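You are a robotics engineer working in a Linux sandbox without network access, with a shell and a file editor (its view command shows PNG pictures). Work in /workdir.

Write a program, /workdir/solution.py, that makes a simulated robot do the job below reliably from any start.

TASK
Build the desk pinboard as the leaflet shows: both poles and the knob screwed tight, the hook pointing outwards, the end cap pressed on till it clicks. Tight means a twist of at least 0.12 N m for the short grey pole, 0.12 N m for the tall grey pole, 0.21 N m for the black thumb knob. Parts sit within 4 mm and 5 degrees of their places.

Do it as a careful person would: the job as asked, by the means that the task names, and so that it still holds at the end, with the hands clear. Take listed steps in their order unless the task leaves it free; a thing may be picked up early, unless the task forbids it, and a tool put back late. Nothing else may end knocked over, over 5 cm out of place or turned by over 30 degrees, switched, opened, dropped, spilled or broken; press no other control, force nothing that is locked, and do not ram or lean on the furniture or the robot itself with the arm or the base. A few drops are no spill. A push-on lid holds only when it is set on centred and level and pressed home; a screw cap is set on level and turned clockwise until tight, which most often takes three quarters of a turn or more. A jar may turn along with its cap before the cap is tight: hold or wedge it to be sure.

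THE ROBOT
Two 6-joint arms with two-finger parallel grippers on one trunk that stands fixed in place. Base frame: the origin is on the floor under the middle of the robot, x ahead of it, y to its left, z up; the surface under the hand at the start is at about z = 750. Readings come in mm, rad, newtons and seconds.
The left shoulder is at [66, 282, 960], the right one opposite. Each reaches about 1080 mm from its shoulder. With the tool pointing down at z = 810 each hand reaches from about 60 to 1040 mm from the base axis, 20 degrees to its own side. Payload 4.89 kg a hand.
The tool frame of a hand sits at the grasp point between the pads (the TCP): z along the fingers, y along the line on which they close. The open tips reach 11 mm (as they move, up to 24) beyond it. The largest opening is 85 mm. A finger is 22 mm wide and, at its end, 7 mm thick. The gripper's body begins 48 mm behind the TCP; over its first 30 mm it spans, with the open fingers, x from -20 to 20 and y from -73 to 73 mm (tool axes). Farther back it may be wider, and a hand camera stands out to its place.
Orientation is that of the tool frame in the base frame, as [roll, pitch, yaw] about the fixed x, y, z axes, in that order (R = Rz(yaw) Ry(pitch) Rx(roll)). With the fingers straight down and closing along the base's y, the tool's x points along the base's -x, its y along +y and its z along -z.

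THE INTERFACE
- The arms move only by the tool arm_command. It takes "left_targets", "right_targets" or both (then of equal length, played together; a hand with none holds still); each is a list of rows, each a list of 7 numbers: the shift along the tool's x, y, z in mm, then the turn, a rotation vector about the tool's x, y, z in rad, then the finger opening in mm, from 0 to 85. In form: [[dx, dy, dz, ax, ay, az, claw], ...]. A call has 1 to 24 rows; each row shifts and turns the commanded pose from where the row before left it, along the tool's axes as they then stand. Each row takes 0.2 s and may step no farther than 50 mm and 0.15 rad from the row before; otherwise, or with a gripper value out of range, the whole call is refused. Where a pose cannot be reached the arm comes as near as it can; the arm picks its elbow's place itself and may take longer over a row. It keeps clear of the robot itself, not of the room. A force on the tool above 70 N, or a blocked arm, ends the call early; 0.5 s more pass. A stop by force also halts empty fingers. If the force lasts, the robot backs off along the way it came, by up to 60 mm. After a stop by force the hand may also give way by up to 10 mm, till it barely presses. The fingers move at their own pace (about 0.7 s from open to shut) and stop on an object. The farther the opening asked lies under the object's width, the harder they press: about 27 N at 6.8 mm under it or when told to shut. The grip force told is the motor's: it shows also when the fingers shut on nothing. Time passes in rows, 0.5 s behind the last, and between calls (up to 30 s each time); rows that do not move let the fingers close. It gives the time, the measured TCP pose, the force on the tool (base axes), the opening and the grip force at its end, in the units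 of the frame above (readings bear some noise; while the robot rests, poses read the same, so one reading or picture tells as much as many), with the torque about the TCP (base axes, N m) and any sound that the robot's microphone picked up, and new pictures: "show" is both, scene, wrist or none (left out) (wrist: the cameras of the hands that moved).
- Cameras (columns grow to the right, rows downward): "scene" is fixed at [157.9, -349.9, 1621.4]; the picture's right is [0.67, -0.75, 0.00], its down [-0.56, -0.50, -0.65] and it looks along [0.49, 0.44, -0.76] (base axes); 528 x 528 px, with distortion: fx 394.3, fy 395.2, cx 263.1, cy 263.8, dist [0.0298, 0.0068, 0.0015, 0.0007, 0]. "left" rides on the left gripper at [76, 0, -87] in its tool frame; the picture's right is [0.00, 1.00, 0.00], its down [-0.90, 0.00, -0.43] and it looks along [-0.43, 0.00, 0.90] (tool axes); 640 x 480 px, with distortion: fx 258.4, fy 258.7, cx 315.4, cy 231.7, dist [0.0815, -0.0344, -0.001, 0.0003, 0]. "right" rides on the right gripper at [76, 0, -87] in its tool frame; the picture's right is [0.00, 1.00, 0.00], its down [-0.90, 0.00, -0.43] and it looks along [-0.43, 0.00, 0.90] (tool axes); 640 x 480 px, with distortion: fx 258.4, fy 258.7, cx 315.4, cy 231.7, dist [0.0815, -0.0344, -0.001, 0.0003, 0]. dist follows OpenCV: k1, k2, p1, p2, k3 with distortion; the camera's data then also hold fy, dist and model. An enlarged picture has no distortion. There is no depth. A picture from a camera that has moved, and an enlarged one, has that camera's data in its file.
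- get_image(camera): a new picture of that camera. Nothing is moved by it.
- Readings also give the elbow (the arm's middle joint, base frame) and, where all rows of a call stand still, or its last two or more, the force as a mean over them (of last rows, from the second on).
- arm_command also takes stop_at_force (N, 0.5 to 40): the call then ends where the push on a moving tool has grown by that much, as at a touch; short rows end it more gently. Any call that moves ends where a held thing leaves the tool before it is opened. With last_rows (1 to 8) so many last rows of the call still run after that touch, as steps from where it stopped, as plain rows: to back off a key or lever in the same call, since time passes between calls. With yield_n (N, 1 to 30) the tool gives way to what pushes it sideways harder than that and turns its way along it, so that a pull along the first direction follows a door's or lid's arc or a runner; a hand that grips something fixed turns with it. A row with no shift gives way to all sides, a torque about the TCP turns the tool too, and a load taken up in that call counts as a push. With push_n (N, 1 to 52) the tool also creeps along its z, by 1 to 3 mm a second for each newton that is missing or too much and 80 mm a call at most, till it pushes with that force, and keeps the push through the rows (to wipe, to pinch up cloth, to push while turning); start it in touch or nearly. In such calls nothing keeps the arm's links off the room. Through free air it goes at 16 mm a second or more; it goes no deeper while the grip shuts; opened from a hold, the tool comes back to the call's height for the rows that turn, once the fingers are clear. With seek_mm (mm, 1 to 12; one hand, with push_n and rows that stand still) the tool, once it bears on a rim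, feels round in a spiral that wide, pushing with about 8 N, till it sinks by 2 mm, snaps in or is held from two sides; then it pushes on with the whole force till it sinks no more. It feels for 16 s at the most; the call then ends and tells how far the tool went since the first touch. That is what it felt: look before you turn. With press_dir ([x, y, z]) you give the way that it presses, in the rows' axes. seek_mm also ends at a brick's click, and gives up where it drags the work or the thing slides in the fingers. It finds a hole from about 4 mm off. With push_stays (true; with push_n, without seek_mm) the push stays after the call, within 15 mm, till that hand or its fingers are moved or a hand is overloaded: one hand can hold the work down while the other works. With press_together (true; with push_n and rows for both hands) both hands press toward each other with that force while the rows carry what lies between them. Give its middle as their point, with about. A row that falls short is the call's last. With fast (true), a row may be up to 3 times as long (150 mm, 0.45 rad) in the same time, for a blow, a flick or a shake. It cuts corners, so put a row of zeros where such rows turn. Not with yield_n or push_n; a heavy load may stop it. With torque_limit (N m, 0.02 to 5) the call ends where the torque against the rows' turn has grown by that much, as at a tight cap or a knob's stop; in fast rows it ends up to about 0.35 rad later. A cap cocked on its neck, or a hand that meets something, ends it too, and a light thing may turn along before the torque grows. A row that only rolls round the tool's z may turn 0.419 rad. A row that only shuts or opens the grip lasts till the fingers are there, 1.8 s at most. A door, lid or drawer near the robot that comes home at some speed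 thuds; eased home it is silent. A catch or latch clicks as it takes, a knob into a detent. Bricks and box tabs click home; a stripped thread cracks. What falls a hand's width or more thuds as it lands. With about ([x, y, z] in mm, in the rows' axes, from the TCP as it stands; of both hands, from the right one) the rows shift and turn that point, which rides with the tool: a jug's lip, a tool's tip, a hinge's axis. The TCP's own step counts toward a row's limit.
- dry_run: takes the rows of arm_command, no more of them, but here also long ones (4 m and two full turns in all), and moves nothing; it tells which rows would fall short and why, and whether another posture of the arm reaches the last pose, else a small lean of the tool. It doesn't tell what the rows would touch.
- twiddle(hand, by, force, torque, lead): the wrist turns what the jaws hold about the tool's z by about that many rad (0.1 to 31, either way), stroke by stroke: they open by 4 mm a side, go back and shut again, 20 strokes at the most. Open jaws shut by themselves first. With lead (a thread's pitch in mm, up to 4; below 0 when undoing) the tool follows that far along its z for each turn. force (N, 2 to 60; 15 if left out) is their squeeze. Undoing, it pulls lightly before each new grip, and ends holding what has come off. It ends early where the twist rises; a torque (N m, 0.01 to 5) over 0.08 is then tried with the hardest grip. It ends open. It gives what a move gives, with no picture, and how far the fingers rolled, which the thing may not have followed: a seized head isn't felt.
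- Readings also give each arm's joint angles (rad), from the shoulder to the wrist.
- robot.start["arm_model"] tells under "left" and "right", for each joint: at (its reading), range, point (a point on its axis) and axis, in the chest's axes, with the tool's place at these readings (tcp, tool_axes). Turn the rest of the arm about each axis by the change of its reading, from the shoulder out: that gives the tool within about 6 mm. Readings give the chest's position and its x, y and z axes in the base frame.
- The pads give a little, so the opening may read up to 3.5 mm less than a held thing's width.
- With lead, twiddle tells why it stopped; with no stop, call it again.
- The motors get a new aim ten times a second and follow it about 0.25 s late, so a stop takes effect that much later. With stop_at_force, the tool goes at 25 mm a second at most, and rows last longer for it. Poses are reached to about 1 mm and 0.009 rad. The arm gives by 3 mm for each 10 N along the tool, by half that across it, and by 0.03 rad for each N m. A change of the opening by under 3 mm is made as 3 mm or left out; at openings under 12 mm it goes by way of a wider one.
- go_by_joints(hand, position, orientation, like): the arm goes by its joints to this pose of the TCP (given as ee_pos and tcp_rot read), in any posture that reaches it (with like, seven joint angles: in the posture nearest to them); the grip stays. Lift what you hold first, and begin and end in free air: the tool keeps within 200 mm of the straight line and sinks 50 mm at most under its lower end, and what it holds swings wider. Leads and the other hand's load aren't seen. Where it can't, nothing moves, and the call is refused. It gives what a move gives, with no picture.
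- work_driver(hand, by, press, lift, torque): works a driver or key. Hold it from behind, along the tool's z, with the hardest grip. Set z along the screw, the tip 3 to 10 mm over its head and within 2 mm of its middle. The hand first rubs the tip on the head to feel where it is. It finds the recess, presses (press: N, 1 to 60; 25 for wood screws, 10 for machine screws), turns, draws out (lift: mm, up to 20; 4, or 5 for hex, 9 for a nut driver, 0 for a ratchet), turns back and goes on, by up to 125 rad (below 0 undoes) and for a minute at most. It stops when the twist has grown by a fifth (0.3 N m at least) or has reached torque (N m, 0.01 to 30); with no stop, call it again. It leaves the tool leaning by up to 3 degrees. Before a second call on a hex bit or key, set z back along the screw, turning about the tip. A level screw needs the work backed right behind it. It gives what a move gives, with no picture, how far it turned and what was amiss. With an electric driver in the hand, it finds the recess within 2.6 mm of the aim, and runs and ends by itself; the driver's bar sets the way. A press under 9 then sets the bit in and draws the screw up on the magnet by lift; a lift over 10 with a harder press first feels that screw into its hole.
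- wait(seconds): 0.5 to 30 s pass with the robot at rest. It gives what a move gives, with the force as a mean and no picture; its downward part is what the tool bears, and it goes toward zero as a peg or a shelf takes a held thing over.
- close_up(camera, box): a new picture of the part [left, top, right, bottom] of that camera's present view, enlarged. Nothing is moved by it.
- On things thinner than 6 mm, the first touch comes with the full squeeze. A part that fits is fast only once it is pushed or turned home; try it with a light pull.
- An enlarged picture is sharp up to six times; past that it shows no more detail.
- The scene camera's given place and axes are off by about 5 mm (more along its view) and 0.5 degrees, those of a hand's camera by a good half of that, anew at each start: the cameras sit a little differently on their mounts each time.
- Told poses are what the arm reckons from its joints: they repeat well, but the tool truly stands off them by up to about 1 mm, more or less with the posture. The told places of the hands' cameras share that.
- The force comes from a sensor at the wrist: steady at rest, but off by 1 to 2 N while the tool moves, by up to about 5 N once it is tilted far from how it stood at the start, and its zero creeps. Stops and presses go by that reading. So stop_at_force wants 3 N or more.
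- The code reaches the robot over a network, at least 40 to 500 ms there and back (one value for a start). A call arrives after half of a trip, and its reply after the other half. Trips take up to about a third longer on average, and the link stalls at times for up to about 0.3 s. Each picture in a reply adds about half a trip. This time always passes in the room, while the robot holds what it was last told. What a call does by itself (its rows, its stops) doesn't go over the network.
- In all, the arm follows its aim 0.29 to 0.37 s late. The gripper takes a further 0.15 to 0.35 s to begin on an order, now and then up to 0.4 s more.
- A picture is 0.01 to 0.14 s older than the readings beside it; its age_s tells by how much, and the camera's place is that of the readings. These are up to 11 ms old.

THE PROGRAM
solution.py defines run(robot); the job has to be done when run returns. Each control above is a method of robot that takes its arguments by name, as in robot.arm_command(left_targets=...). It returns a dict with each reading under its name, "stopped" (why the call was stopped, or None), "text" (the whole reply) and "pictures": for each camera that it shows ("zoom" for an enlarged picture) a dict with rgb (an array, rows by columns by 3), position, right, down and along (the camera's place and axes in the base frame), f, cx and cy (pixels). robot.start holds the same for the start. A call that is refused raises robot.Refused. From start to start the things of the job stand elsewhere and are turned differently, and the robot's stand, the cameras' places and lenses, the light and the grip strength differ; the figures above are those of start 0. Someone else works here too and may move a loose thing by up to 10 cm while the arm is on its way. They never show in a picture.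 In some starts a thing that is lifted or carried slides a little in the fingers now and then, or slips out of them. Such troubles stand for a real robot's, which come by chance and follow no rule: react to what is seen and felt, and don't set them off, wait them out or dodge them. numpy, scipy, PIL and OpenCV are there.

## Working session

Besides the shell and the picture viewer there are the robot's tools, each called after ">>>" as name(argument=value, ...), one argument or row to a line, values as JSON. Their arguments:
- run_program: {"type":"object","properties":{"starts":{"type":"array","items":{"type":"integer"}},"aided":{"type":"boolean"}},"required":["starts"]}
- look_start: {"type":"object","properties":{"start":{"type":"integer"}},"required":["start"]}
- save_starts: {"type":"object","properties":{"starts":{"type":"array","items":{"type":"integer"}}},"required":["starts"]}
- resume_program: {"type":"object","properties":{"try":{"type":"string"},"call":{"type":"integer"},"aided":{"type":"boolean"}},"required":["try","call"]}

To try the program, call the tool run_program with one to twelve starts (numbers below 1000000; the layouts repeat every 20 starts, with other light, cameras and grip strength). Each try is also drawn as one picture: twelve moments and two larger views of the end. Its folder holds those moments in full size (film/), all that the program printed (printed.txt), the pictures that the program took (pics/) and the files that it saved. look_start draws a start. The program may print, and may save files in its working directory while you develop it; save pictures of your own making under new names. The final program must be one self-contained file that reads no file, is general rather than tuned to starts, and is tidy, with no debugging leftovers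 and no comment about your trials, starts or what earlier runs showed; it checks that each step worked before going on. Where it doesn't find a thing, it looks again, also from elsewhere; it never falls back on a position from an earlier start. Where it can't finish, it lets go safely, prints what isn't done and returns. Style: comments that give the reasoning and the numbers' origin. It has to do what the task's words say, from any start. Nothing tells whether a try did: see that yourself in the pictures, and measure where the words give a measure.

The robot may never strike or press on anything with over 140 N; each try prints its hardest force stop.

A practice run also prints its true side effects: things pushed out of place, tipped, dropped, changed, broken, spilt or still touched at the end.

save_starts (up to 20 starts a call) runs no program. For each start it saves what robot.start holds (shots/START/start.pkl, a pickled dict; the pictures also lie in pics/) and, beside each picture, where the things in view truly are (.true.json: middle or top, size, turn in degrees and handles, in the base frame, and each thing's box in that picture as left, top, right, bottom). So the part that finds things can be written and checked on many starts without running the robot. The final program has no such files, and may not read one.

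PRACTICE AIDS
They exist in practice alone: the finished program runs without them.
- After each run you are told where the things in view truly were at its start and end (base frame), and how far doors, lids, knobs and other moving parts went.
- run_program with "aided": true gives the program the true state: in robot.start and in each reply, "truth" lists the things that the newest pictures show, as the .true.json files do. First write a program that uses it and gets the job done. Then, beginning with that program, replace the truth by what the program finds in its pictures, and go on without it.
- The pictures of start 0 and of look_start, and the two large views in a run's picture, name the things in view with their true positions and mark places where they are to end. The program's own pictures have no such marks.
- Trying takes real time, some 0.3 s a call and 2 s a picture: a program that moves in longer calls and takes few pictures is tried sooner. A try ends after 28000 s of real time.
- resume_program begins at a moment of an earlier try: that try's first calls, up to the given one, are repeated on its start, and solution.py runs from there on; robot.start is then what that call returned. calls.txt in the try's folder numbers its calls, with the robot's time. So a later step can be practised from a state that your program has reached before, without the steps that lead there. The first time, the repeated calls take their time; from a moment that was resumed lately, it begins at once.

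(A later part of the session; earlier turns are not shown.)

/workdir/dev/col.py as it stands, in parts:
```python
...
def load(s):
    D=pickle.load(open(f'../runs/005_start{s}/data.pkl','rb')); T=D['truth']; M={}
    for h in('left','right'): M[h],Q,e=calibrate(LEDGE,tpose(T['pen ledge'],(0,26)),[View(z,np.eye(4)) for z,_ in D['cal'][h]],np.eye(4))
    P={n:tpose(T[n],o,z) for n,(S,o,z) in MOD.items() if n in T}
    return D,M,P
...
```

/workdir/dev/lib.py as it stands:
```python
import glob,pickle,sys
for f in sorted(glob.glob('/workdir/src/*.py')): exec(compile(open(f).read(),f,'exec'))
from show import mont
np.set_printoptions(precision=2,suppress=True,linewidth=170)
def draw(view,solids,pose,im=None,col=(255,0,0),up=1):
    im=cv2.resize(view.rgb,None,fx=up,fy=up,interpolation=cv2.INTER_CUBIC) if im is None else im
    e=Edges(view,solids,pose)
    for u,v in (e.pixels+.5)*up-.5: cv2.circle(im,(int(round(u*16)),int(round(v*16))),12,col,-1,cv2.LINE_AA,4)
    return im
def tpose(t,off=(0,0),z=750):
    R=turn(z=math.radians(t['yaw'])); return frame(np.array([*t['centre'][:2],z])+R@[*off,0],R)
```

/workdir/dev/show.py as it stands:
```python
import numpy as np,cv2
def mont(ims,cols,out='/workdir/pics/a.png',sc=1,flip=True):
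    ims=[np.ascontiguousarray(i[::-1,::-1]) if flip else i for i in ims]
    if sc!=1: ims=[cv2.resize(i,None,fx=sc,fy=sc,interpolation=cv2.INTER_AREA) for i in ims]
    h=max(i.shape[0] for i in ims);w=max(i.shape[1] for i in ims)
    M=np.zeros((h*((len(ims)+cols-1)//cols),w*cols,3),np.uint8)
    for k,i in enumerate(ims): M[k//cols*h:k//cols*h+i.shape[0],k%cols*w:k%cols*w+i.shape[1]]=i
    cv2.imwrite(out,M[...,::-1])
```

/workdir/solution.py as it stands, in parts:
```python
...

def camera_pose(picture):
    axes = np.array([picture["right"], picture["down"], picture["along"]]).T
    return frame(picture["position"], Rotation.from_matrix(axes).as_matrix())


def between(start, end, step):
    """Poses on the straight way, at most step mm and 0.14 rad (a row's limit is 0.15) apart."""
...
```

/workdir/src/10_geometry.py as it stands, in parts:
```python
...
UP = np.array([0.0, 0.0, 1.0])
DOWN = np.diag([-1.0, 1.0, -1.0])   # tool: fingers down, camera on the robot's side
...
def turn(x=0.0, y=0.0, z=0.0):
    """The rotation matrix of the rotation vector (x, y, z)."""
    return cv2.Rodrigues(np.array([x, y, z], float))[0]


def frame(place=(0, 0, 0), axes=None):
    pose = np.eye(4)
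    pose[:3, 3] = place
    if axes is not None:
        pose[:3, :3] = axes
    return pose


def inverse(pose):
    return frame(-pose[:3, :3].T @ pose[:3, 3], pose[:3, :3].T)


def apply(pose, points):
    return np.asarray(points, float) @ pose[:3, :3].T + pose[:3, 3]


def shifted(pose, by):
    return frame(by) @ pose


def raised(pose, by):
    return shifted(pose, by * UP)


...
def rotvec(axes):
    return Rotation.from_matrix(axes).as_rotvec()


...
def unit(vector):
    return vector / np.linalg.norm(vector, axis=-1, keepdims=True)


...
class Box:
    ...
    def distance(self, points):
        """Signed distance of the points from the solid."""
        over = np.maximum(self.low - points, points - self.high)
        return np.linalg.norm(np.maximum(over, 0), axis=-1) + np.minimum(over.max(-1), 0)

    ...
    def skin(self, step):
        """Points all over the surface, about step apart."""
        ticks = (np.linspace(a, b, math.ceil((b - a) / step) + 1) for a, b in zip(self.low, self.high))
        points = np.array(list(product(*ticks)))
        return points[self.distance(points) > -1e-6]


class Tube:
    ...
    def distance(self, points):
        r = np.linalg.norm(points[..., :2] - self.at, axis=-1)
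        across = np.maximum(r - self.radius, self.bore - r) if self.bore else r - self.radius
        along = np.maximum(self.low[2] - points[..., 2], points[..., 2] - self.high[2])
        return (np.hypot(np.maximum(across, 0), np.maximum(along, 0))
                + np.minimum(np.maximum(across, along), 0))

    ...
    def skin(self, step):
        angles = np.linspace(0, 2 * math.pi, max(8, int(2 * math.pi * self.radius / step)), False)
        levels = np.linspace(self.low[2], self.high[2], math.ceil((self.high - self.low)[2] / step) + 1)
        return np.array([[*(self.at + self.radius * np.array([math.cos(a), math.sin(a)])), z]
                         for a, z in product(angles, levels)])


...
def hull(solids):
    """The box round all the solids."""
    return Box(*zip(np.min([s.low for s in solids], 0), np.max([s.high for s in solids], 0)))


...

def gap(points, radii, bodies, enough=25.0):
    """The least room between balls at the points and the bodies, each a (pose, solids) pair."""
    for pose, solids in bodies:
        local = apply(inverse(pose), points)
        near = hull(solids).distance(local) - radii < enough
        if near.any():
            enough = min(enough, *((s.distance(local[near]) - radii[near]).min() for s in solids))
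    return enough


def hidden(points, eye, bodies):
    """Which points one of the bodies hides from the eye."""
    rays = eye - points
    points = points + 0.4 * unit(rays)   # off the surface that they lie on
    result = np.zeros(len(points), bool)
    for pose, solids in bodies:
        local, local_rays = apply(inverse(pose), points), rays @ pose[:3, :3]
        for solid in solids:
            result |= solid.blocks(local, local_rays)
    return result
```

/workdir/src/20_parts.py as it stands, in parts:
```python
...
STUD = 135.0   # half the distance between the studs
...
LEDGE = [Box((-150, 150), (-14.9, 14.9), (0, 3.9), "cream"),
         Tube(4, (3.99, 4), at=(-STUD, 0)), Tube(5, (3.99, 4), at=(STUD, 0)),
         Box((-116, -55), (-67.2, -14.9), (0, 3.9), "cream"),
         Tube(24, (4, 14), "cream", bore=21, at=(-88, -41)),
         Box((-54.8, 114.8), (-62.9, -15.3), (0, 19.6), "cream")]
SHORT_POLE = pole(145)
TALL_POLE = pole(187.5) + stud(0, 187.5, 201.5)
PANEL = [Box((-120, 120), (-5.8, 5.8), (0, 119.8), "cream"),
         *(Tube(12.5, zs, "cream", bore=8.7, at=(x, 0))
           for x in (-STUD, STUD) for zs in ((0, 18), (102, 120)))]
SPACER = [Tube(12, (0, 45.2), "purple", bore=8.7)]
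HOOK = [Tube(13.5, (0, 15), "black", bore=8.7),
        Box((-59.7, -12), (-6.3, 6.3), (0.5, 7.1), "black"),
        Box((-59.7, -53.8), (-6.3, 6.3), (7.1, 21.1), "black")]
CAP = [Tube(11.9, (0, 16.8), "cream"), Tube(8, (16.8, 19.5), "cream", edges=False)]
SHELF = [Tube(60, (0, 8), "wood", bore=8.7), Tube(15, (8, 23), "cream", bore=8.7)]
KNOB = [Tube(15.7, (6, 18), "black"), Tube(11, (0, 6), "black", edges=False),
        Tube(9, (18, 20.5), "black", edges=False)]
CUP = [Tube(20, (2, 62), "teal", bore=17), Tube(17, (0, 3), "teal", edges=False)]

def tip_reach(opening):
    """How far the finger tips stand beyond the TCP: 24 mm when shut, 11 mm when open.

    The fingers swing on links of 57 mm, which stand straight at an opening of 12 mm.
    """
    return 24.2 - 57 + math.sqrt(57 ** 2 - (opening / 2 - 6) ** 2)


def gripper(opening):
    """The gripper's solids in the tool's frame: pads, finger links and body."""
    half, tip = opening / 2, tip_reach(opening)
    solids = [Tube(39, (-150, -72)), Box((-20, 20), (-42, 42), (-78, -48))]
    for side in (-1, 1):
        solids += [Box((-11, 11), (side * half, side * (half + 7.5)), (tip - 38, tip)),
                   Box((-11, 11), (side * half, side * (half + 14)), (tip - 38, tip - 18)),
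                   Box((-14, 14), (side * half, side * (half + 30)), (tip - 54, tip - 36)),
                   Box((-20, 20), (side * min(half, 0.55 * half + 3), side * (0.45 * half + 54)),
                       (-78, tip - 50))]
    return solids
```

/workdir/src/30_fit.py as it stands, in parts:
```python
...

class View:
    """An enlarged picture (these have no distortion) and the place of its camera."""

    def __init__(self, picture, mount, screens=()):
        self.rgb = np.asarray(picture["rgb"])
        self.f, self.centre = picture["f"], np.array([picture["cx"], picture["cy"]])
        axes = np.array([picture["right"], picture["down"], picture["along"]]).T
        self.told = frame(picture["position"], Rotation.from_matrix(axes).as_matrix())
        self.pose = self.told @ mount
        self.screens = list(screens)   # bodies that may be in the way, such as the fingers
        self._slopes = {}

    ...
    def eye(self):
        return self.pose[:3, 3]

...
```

View /workdir/pics/a.png

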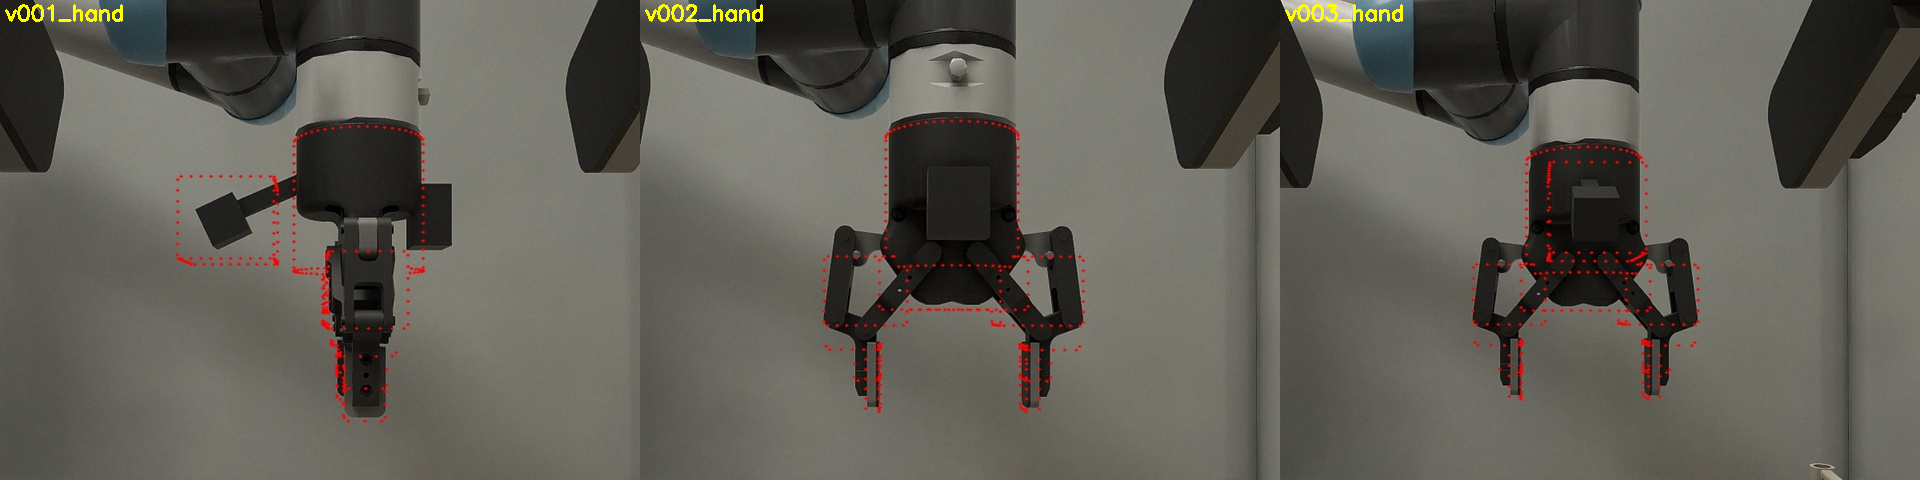

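```bash
cd /workdir && python3 - <<'EOF'
p='/workdir/src/10_geometry.py'; s=open(p).read()
a=s.index('def gap('); b=s.index('def hidden(')
s=s[:a]+'''def gaps(points, radii, bodies, within):
    """The room between balls at the points and each body, a (pose, solids) pair, near them."""
    result = [within]
    for pose, solids in bodies:
        local = apply(inverse(pose), points)
        near = hull(solids).distance(local) - radii < within
        if near.any():
            result.append(min((solid.distance(local[near]) - radii[near]).min() for solid in solids))
    return np.minimum(result, within)


'''+s[b:]
open(p,'w').write(s)
p='/workdir/src/20_parts.py'; s=open(p).read()
a=s.index('def gripper(')
s=s[:a]+'''def gripper(opening):
    """The gripper's solids in the tool's frame, as the other hand's camera shows them."""
    half, tip = opening / 2, tip_reach(opening)
    solids = [Tube(39, (-190, -98)), Box((-20, 20), (-42, 42), (-100, -48)),
              Box((-56, -30), (-19, 19), (-122, -80))]
    for side in (-1, 1):
        solids += [Box((-11, 11), (side * half, side * (half + 7.5)), (tip - 38, tip)),
                   Box((-11, 11), (side * half, side * (half + 14)), (tip - 38, tip - 8)),
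                   Box((-14, 14), (side * half, side * (half + 30)), (tip - 54, tip - 40)),
                   Box((-20, 20), (side * min(half, 0.55 * half + 3), side * (0.45 * half + 54)),
                       (-98, tip - 50))]
    return solids


CAMERA_HOUSING = Box((38, 98), (-14, 14), (-125, -82))
'''
s=s.replace('''def tip_reach(opening):''','''# What else stands on the desk. The leaflet is a board that leans back by 0.24 rad on a prop.
POLE_BLOCK = [Box((-60, 60), (-30, 30), (0, 36), "wood")]
PANEL_REST = [Box((-76, 76), (-28, 28), (0, 28), "dark wood")]
LEAFLET = [Box((-210, 210), (0, 4), (0, 297), "paper")]
WIPER = [Box((-52, 52), (-22, 22), (0, 21), "blue")]
CARDS = [Box((-38, 38), (-25, 25), (0, 20), "yellow")]


def tip_reach(opening):''')
open(p,'w').write(s)
EOF
cat > src/25_kit.py <<'EOF'


class Thing:
    """Something on the desk; its pose is None till it has been found."""

    def __init__(self, name, solids, spins=1):
        self.name, self.solids, self.pose = name, solids, None
        self.hull = hull(solids)
        # The turns about its z that leave it looking the same.
        self.spins = [frame(axes=turn(z=2 * math.pi * k / spins)) for k in range(spins)]
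        self.round = spins > 2

    @property
    def body(self):
        return self.pose, self.solids

    @property
    def middle(self):
        return apply(self.pose, (self.hull.low + self.hull.high) / 2)


# A way to hold a part: the pads close on `width` mm, about the upright line through (x, y),
# with their ends no lower than `floor`. At heading 0 they close along the part's y.
Hold = namedtuple("Hold", "x y floor width heading")


class Part(Thing):
    """place: its origin on the pinboard. entry: how far above that it is still free.

    twist: what the task calls tight, in N m, if it is screwed on.
    """

    def __init__(self, name, solids, place, entry, holds, spins=24, twist=0.0):
        super().__init__(name, solids, spins)
        self.place, self.entry, self.holds, self.twist = frame(place), entry, holds, twist


def kit():
    """The parts in the leaflet's order."""
    half, quarter = math.pi, math.pi / 2
    hook_holds = [Hold(0, 0, 2.5, 27, side + off) for side in (0, half) for off in (0, -0.35, 0.35)]
    hook_holds += [Hold(-23.1, 0, 2.5, 73.2, side) for side in (quarter, -quarter)]
    return [
        # The ledge is held across its tray and the panel off its middle, so that the
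        # hand's camera sees a ring, which tells whether they have slid lengthwise.
        Part("ledge", LEDGE, (0, 0, 14), 17, [Hold(0, -39, 6, 48, 0), Hold(30, -39, 6, 48, half)], 1),
        Part("short pole", SHORT_POLE, (-STUD, 0, 18), 13, [Hold(0, 0, 115, 16, 0)], twist=0.12),
        Part("tall pole", TALL_POLE, (STUD, 0, 18), 13, [Hold(0, 0, 158, 16, 0)], twist=0.12),
        Part("panel", PANEL, (0, 0, 18), 201.5, [Hold(-38, 0, 90, 12, 0)], 2),
        Part("spacer", SPACER, (STUD, 0, 138), 81.5, [Hold(0, 0, 20, 24, 0)]),
        Part("hook", HOOK, (-STUD, 0, 138), 25, hook_holds, 1),
        Part("end cap", CAP, (-STUD, 0, 153), 10, [Hold(0, 0, 3, 24, 0)]),
        Part("shelf", SHELF, (STUD, 0, 183), 36.5, [Hold(0, 0, 10, 30, 0)]),
        Part("knob", KNOB, (STUD, 0, 206), 13.5, [Hold(0, 0, 4, 31, 0)], twist=0.21),
        Part("cup", CUP, (-88, -41, 18), 10, [Hold(0, 0, 34, 40, 0)]),
    ]


def grip_pose(hold, lean):
    """The tool's pose in the part's frame; it leans about the line on which the pads close."""
    axes = turn(z=hold.heading) @ DOWN @ turn(y=lean)
    tip = tip_reach(hold.width)
    # A leaning pad is shifted toward its low corner, so that it still covers a low part.
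    on_line = np.array([-8 * math.sin(lean), 0, tip - 6])
    low_corner = np.array([-11 * np.sign(math.sin(lean)), 0, tip])
    return frame((*(np.array([hold.x, hold.y]) - (axes @ on_line)[:2]),
                  hold.floor - (axes @ low_corner)[2]), axes)
EOF
cat > src/40_arm.py <<'EOF'

# ======================================================================================
# An arm, its gripper and its camera
# ======================================================================================

# Lengths from robot.start["arm_model"]: the upper arm, the forearm, the link between the
# last two wrist joints, the TCP's distance from them, and how far the tool runs inward of
# the plane in which the arm bends.
UPPER_ARM, FOREARM, WRIST_LINK, TOOL, OFFSET = 425.0, 392.0, 100.0, 242.0, 134.0
REACH = UPPER_ARM + FOREARM - 10   # never quite stretched
ROLL_LIMIT = 2.98                  # the last joint ends at 3.05


class Arm:
    def __init__(self, robot, hand):
        self.robot, self.hand = robot, hand
        self.side = 1 if hand == "left" else -1
        self.root = np.add(robot.start["chest position"], robot.start["arm_model"][hand]["point"][0])
        self.read(robot.start)
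        self.aim, self.opening = self.pose, 85.0
        self.lens = robot.start["pictures"][hand]
        self.camera = inverse(self.pose) @ camera_pose(self.lens)   # in the tool's frame, as told
        self.mount = np.eye(4)                                      # its correction
        self.part, self.in_hand = None, None                        # what it holds, and how

    # ---- geometry ----

    def wrist(self, place, axis):
        """For a tool at this place along this axis: the wrist's middle, the way in which
        the arm reaches out, the way to its left, and the way of the wrist's link."""
        middle = place - TOOL * axis
        x, y = (middle - self.root)[:2]
        bearing = math.atan2(y, x) + self.side * math.asin(min(OFFSET / math.hypot(x, y), 1))
        ahead = np.array([math.cos(bearing), math.sin(bearing), 0])
        left = np.cross(UP, ahead)
        return middle, ahead, left, unit(np.cross(axis, left))

    def roll(self, pose):
        """The last joint's angle."""
        link = self.wrist(pose[:3, 3], pose[:3, 2])[3]
        return math.atan2(link @ pose[:3, 1], -link @ pose[:3, 0])

    def rolled(self, place, axis, roll):
        """The tool's pose at this place, along this axis, with the last joint at this angle."""
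        link = self.wrist(place, axis)[3]
        return frame(place, np.array([-link, np.cross(link, axis), axis]).T @ turn(z=roll))

    def balls(self, pose):
        """Centres and radii of balls that fill the arm's links; None if out of reach."""
        middle, ahead, left, link = self.wrist(pose[:3, 3], pose[:3, 2])
        inward, bend = -self.side * left, middle - WRIST_LINK * link
        out, up = (bend - self.root) @ ahead, (bend - self.root) @ UP
        span = math.hypot(out, up)
        if not 250 < span < REACH or out < 100 or abs(self.roll(pose)) > ROLL_LIMIT:
            return None
        rise = math.atan2(up, out) + math.acos((UPPER_ARM ** 2 + span ** 2 - FOREARM ** 2)
                                               / (2 * UPPER_ARM * span))
        elbow = self.root + UPPER_ARM * (math.cos(rise) * ahead + math.sin(rise) * UP)
        # The radii are the housings' as pictures show them, and 8 mm to spare.
        links = [(elbow + 138 * inward, elbow + 7 * inward, 66),
                 (elbow + 7 * inward, bend - 127 * inward, 50),
                 (bend - 150 * inward, bend, 48),
                 (bend - 20 * link, middle, 48),
                 (middle - 20 * pose[:3, 2], middle + 60 * pose[:3, 2], 48)]
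        pieces = [np.linspace([*a, r], [*b, r], int(np.linalg.norm(b - a) / 25) + 2) for a, b, r in links]
        return np.vstack(pieces)[:, :3], np.vstack(pieces)[:, 3]

    # ---- moving ----

    def read(self, reply):
        angles = reply[self.hand + "_tcp_rot"]
        self.pose = frame(reply[self.hand + "_ee_pos"], Rotation.from_euler("xyz", angles).as_matrix())
        self.width = reply[self.hand + "_gripper_width"]
        self.force = np.array(reply[self.hand + "_ft_force"])
        self.reply = reply

    def follow(self, poses, **options):
        """Play one row for each pose; returns why the arm stopped early, or None."""
        for first in range(0, len(poses), 24):
            rows = []
            for pose in poses[first:first + 24]:
                step, self.aim = inverse(self.aim) @ pose, pose
                rows.append([*map(float, [*step[:3, 3], *rotvec(step[:3, :3]), self.opening])])
            self.read(self.robot.arm_command(**{self.hand + "_targets": rows}, **options))
            stopped = self.reply["stopped"]
            if "out of reach" in self.reply["text"]:
                stopped = "a pose was out of reach"
            if stopped or "push_n" in options:   # the robot has set its aim anew
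                self.aim = self.pose
                return stopped
        return None

    def move(self, pose, step=30, **options):
        return self.follow(between(self.aim, pose, step) + [pose], **options)

    def grip(self, opening):
        self.opening = min(opening, 85.0)
        self.follow([self.aim] * 3)

    def steer(self, pose, point):
        """Go to the pose, so that this point (in the tool's frame) truly gets to its place.

        The arm rounds a pose to about 1 mm and 0.009 rad, but tells where it then is.
        """
        self.move(pose, 15)
        for _ in range(3):
            miss = apply(pose, point) - apply(self.pose, point)
            if np.abs(miss[:2]).max() < 0.45:
                break
            self.move(shifted(self.aim, miss))

    # ---- looking ----

    def look(self, points, margin=12):
        """An enlarged picture that frames the points, as far as the camera sees them."""
        local = apply(inverse(self.pose @ self.camera), points)
        slopes = local[:, :2] / np.maximum(local[:, 2:], 20)
        # The lens's first term of distortion is all that matters for framing.
        slopes *= 1 + self.lens["dist"][0] * np.minimum((slopes ** 2).sum(1, keepdims=True), 1)
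        size = np.array(self.lens["rgb"].shape[1::-1])
        pixels = np.clip(self.lens["f"] * slopes + [self.lens["cx"], self.lens["cy"]], 0, size)
        low, high = pixels.min(0) - margin, pixels.max(0) + margin
        box = size * np.clip(((high - low) / size).max(), 1 / 6, 1)   # sharp up to six times
        corner = np.clip((low + high - box) / 2, 0, size - box)
        reply = self.robot.close_up(camera=self.hand, box=[*map(round, [*corner, *(corner + box)])])
        return View(reply["pictures"]["zoom"], self.mount, [(self.pose, gripper(self.width))])


def between(start, end, step):
    """Poses on the straight way, at most step mm and 0.14 rad (a row's limit is 0.15) apart."""
    shift, swing = end[:3, 3] - start[:3, 3], rotvec(start[:3, :3].T @ end[:3, :3])
    count = math.ceil(max(np.linalg.norm(shift) / step, np.linalg.norm(swing) / 0.14, 1e-3))
    return [frame(start[:3, 3] + share * shift, start[:3, :3] @ turn(*(share * swing)))
            for share in np.arange(1, count + 1) / count]
EOF
python3 - <<'EOF'
p='/workdir/src/30_fit.py'; s=open(p).read()
s=s.replace('''        axes = np.array([picture["right"], picture["down"], picture["along"]]).T
        self.told = frame(picture["position"], Rotation.from_matrix(axes).as_matrix())
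''','''        self.told = camera_pose(picture)
''')
s=s.replace('''class View:''','''def camera_pose(picture):
    axes = np.array([picture["right"], picture["down"], picture["along"]]).T
    return frame(picture["position"], Rotation.from_matrix(axes).as_matrix())


class View:''')
open(p,'w').write(s)
EOF
cat > src/50_plan.py <<'EOF'

# ======================================================================================
# Planning: grips, routes and viewpoints that keep the whole arm clear of the room
# ======================================================================================

class Setback(Exception):
    """A step did not work; it may be tried again."""


@lru_cache(None)
def hand_balls(opening):
    """Points on the hand, and the room that each wants: 0.5 mm at the tips, more further up."""
    solids = gripper(opening) + [CAMERA_HOUSING]
    points = np.vstack([solid.skin(7 if solid.high[2] > -10 else 13) for solid in solids])
    return points, 0.5 + 0.04 * (tip_reach(opening) - points[:, 2])


def clearance(arm, pose, opening, bodies, within, load=None):
    """The gaps between the bodies and the arm, with a load's points in the tool's frame."""
    links = arm.balls(pose)
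    if links is None:
        return np.array([-np.inf])
    points, radii = hand_balls(round(opening))
    if load is not None:
        points, radii = np.vstack([points, load]), np.r_[radii, np.zeros(len(load))]
    return gaps(np.vstack([apply(pose, points), links[0]]), np.r_[radii, links[1]], bodies, within)


def crowding(arm, poses, opening, bodies, load=None):
    """0 where all the poses leave 12 mm of room, up to 1 for each tight spot, inf at a touch."""
    worst = 0.0
    for pose in poses:
        room = clearance(arm, pose, opening, bodies, 12.0, load)
        if room.min() < 0:
            return math.inf
        worst = max(worst, ((1 - room / 12) ** 2).sum())
    return worst


def cheapest(options, extra_cost, limit=math.inf):
    """Of (cost, option) pairs, the one with the least cost once the dear extra is added."""
    best = (limit, None)
    for cost, option in sorted(options, key=lambda pair: pair[0]):
        if cost >= best[0]:
            break
        cost += extra_cost(option)
        if cost < best[0]:
            best = (cost, option)
    return best


def strain(arm, pose):
    """A cost for awkward poses: the tool far from upright, rolled far, or on the other side."""
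    slant = math.acos(np.clip(-pose[2, 2], -1, 1))
    if slant > 1.0 or arm.balls(pose) is None:
        return math.inf
    return 0.6 * slant + 0.1 * abs(arm.roll(pose)) + np.linalg.norm(pose[:3, 3] - arm.root) / 2000


def best_spin(arm, part, at, grip, lift, opening, bodies, limit=math.inf):
    """The cost and the pose of a part at `at`, turned as suits the hand that comes down on it."""
    options = [(strain(arm, at @ spin @ grip), at @ spin) for spin in part.spins]
    heights = np.linspace(0, lift, int(lift / 40) + 2)
    return cheapest(options, lambda pose: crowding(
        arm, [raised(pose @ grip, height) for height in heights], opening, bodies), limit)


def pulled_in(arm, pose):
    """The pose, drawn toward the shoulder till the arm reaches it."""
    for _ in range(30):
        if arm.balls(pose) is not None:
            break
        pose = shifted(pose, 10 * unit((arm.root - pose[:3, 3]) * [1, 1, 0]))
    return pose


def way_through(arm, stops, step):
    """Poses from stop to stop; the last joint turns evenly, so it never runs into its end."""
    poses = [stops[0]]
    for start, end in zip(stops, stops[1:]):
        rolls = arm.roll(start), arm.roll(end)
        count = int(abs(rolls[1] - rolls[0]) / 0.8) + 1
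        for share in np.arange(1, count + 1) / count:
            mix = start + share * (end - start)
            poses += between(poses[-1], arm.rolled(mix[:3, 3], unit(mix[:3, 2]),
                                                   np.interp(share, (0, 1), rolls)), step)
    return poses[1:]


def route(arm, goal, bodies, load=None):
    """Poses that lead to the goal: straight if there is 25 mm of room, else up and over."""
    start = arm.aim

    def room_at(pose):
        return clearance(arm, pose, arm.opening, bodies, 25.0, load).min()

    def shortfall(poses):
        """How much room is missing; near its ends a way cannot have more than they have."""
        worst = 0.0
        for pose in poses:
            wanted = min([25.0] + [room + 0.15 * np.linalg.norm((pose - end)[:3, 3]) - 2
                                   for end, room in ends])
            room = room_at(pose)
            if room < min(wanted, 2):
                return math.inf
            worst = max(worst, wanted - room)
        return 30 * worst

    ends = [(pose, room_at(pose)) for pose in (start, goal)]
    options = [[start, goal]]
    for rise, pull in product(range(0, 321, 40), (0, 120)):
        level = max(start[2, 3], goal[2, 3]) + rise
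        first, last = (pulled_in(arm, raised(pose, level - pose[2, 3])) for pose in (start, goal))
        half_way = way_through(arm, [first, last], 40)
        middle = half_way[len(half_way) // 2]
        toward_home = unit(np.array([350, 150 * arm.side, level]) - middle[:3, 3])
        options.append([start, first, shifted(middle, pull * toward_home), last, goal])
    lengths = [np.linalg.norm(np.diff(np.array(stops)[:, :3, 3], axis=0), axis=1).sum()
               for stops in options]
    _, stops = cheapest(zip(lengths, options), lambda stops: shortfall(way_through(arm, stops, 20)))
    if stops is None:
        raise Setback(f"the {arm.hand} arm has no clear way")
    return stops
EOF
cat > dev/t3.py <<'EOF'
from lib import *
import time
class FR:
    def __init__(s,n): s.start=pickle.load(open(f'/workdir/shots/{n}/start.pkl','rb'))
r=FR(0)
for h in('left','right'):
    a=Arm(r,h); print(a.roll(a.pose), r.start[h+'_joint angles'][-1], r.start[h+'_elbow'])
    P,R=a.balls(a.pose); print(P[[0,6,7,23,24]])
    q=a.pose@frame(axes=turn(y=.4)@turn(z=2.5)); print(np.abs(a.rolled(q[:3,3],q[:3,2],a.roll(q))-q).max(),a.roll(q))
print(len(hand_balls(40)[0]))
for l in (0,.5,-.5): 
    G=grip_pose(Hold(0,0,2.5,27,0),l); print(G[:3,3],apply(G,hand_balls(27)[0])[:,2].min(),apply(G,[[11,0,24],[-11,0,24]]))
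EOF
cd dev && python3 t3.py
```

```text
0.04299684574223501 -0.042 [78.9, 413.9, 1385.1]
[[  84.88  282.94 1384.67]
 [  79.33  413.82 1384.67]
 [  79.33  413.82 1384.67]
 [ 469.91  430.39 1355.7 ]
 [ 468.93  453.37 1355.7 ]]
1.1102230246251565e-16 2.5336481608029695
0.07791258534079062 0.077 [180.0, -404.2, 1367.0]
[[ 170.13 -273.05 1367.44]
 [ 180.25 -403.65 1367.44]
 [ 180.25 -403.65 1367.44]
 [ 568.71 -373.56 1324.31]
 [ 570.49 -396.49 1324.31]]
3.3306690738754696e-16 2.562760148548447
1142
[ 0.   0.  26.2] 2.5 [[-11.    0.    2.2]
 [ 11.    0.    2.2]]
[ 5.12  0.   28.58] 2.5 [[-16.04   0.    12.79]
 [  3.27   0.     2.24]]
[-5.12  0.   28.58] 2.5 [[-3.27  0.    2.24]
 [16.04  0.   12.79]]
```

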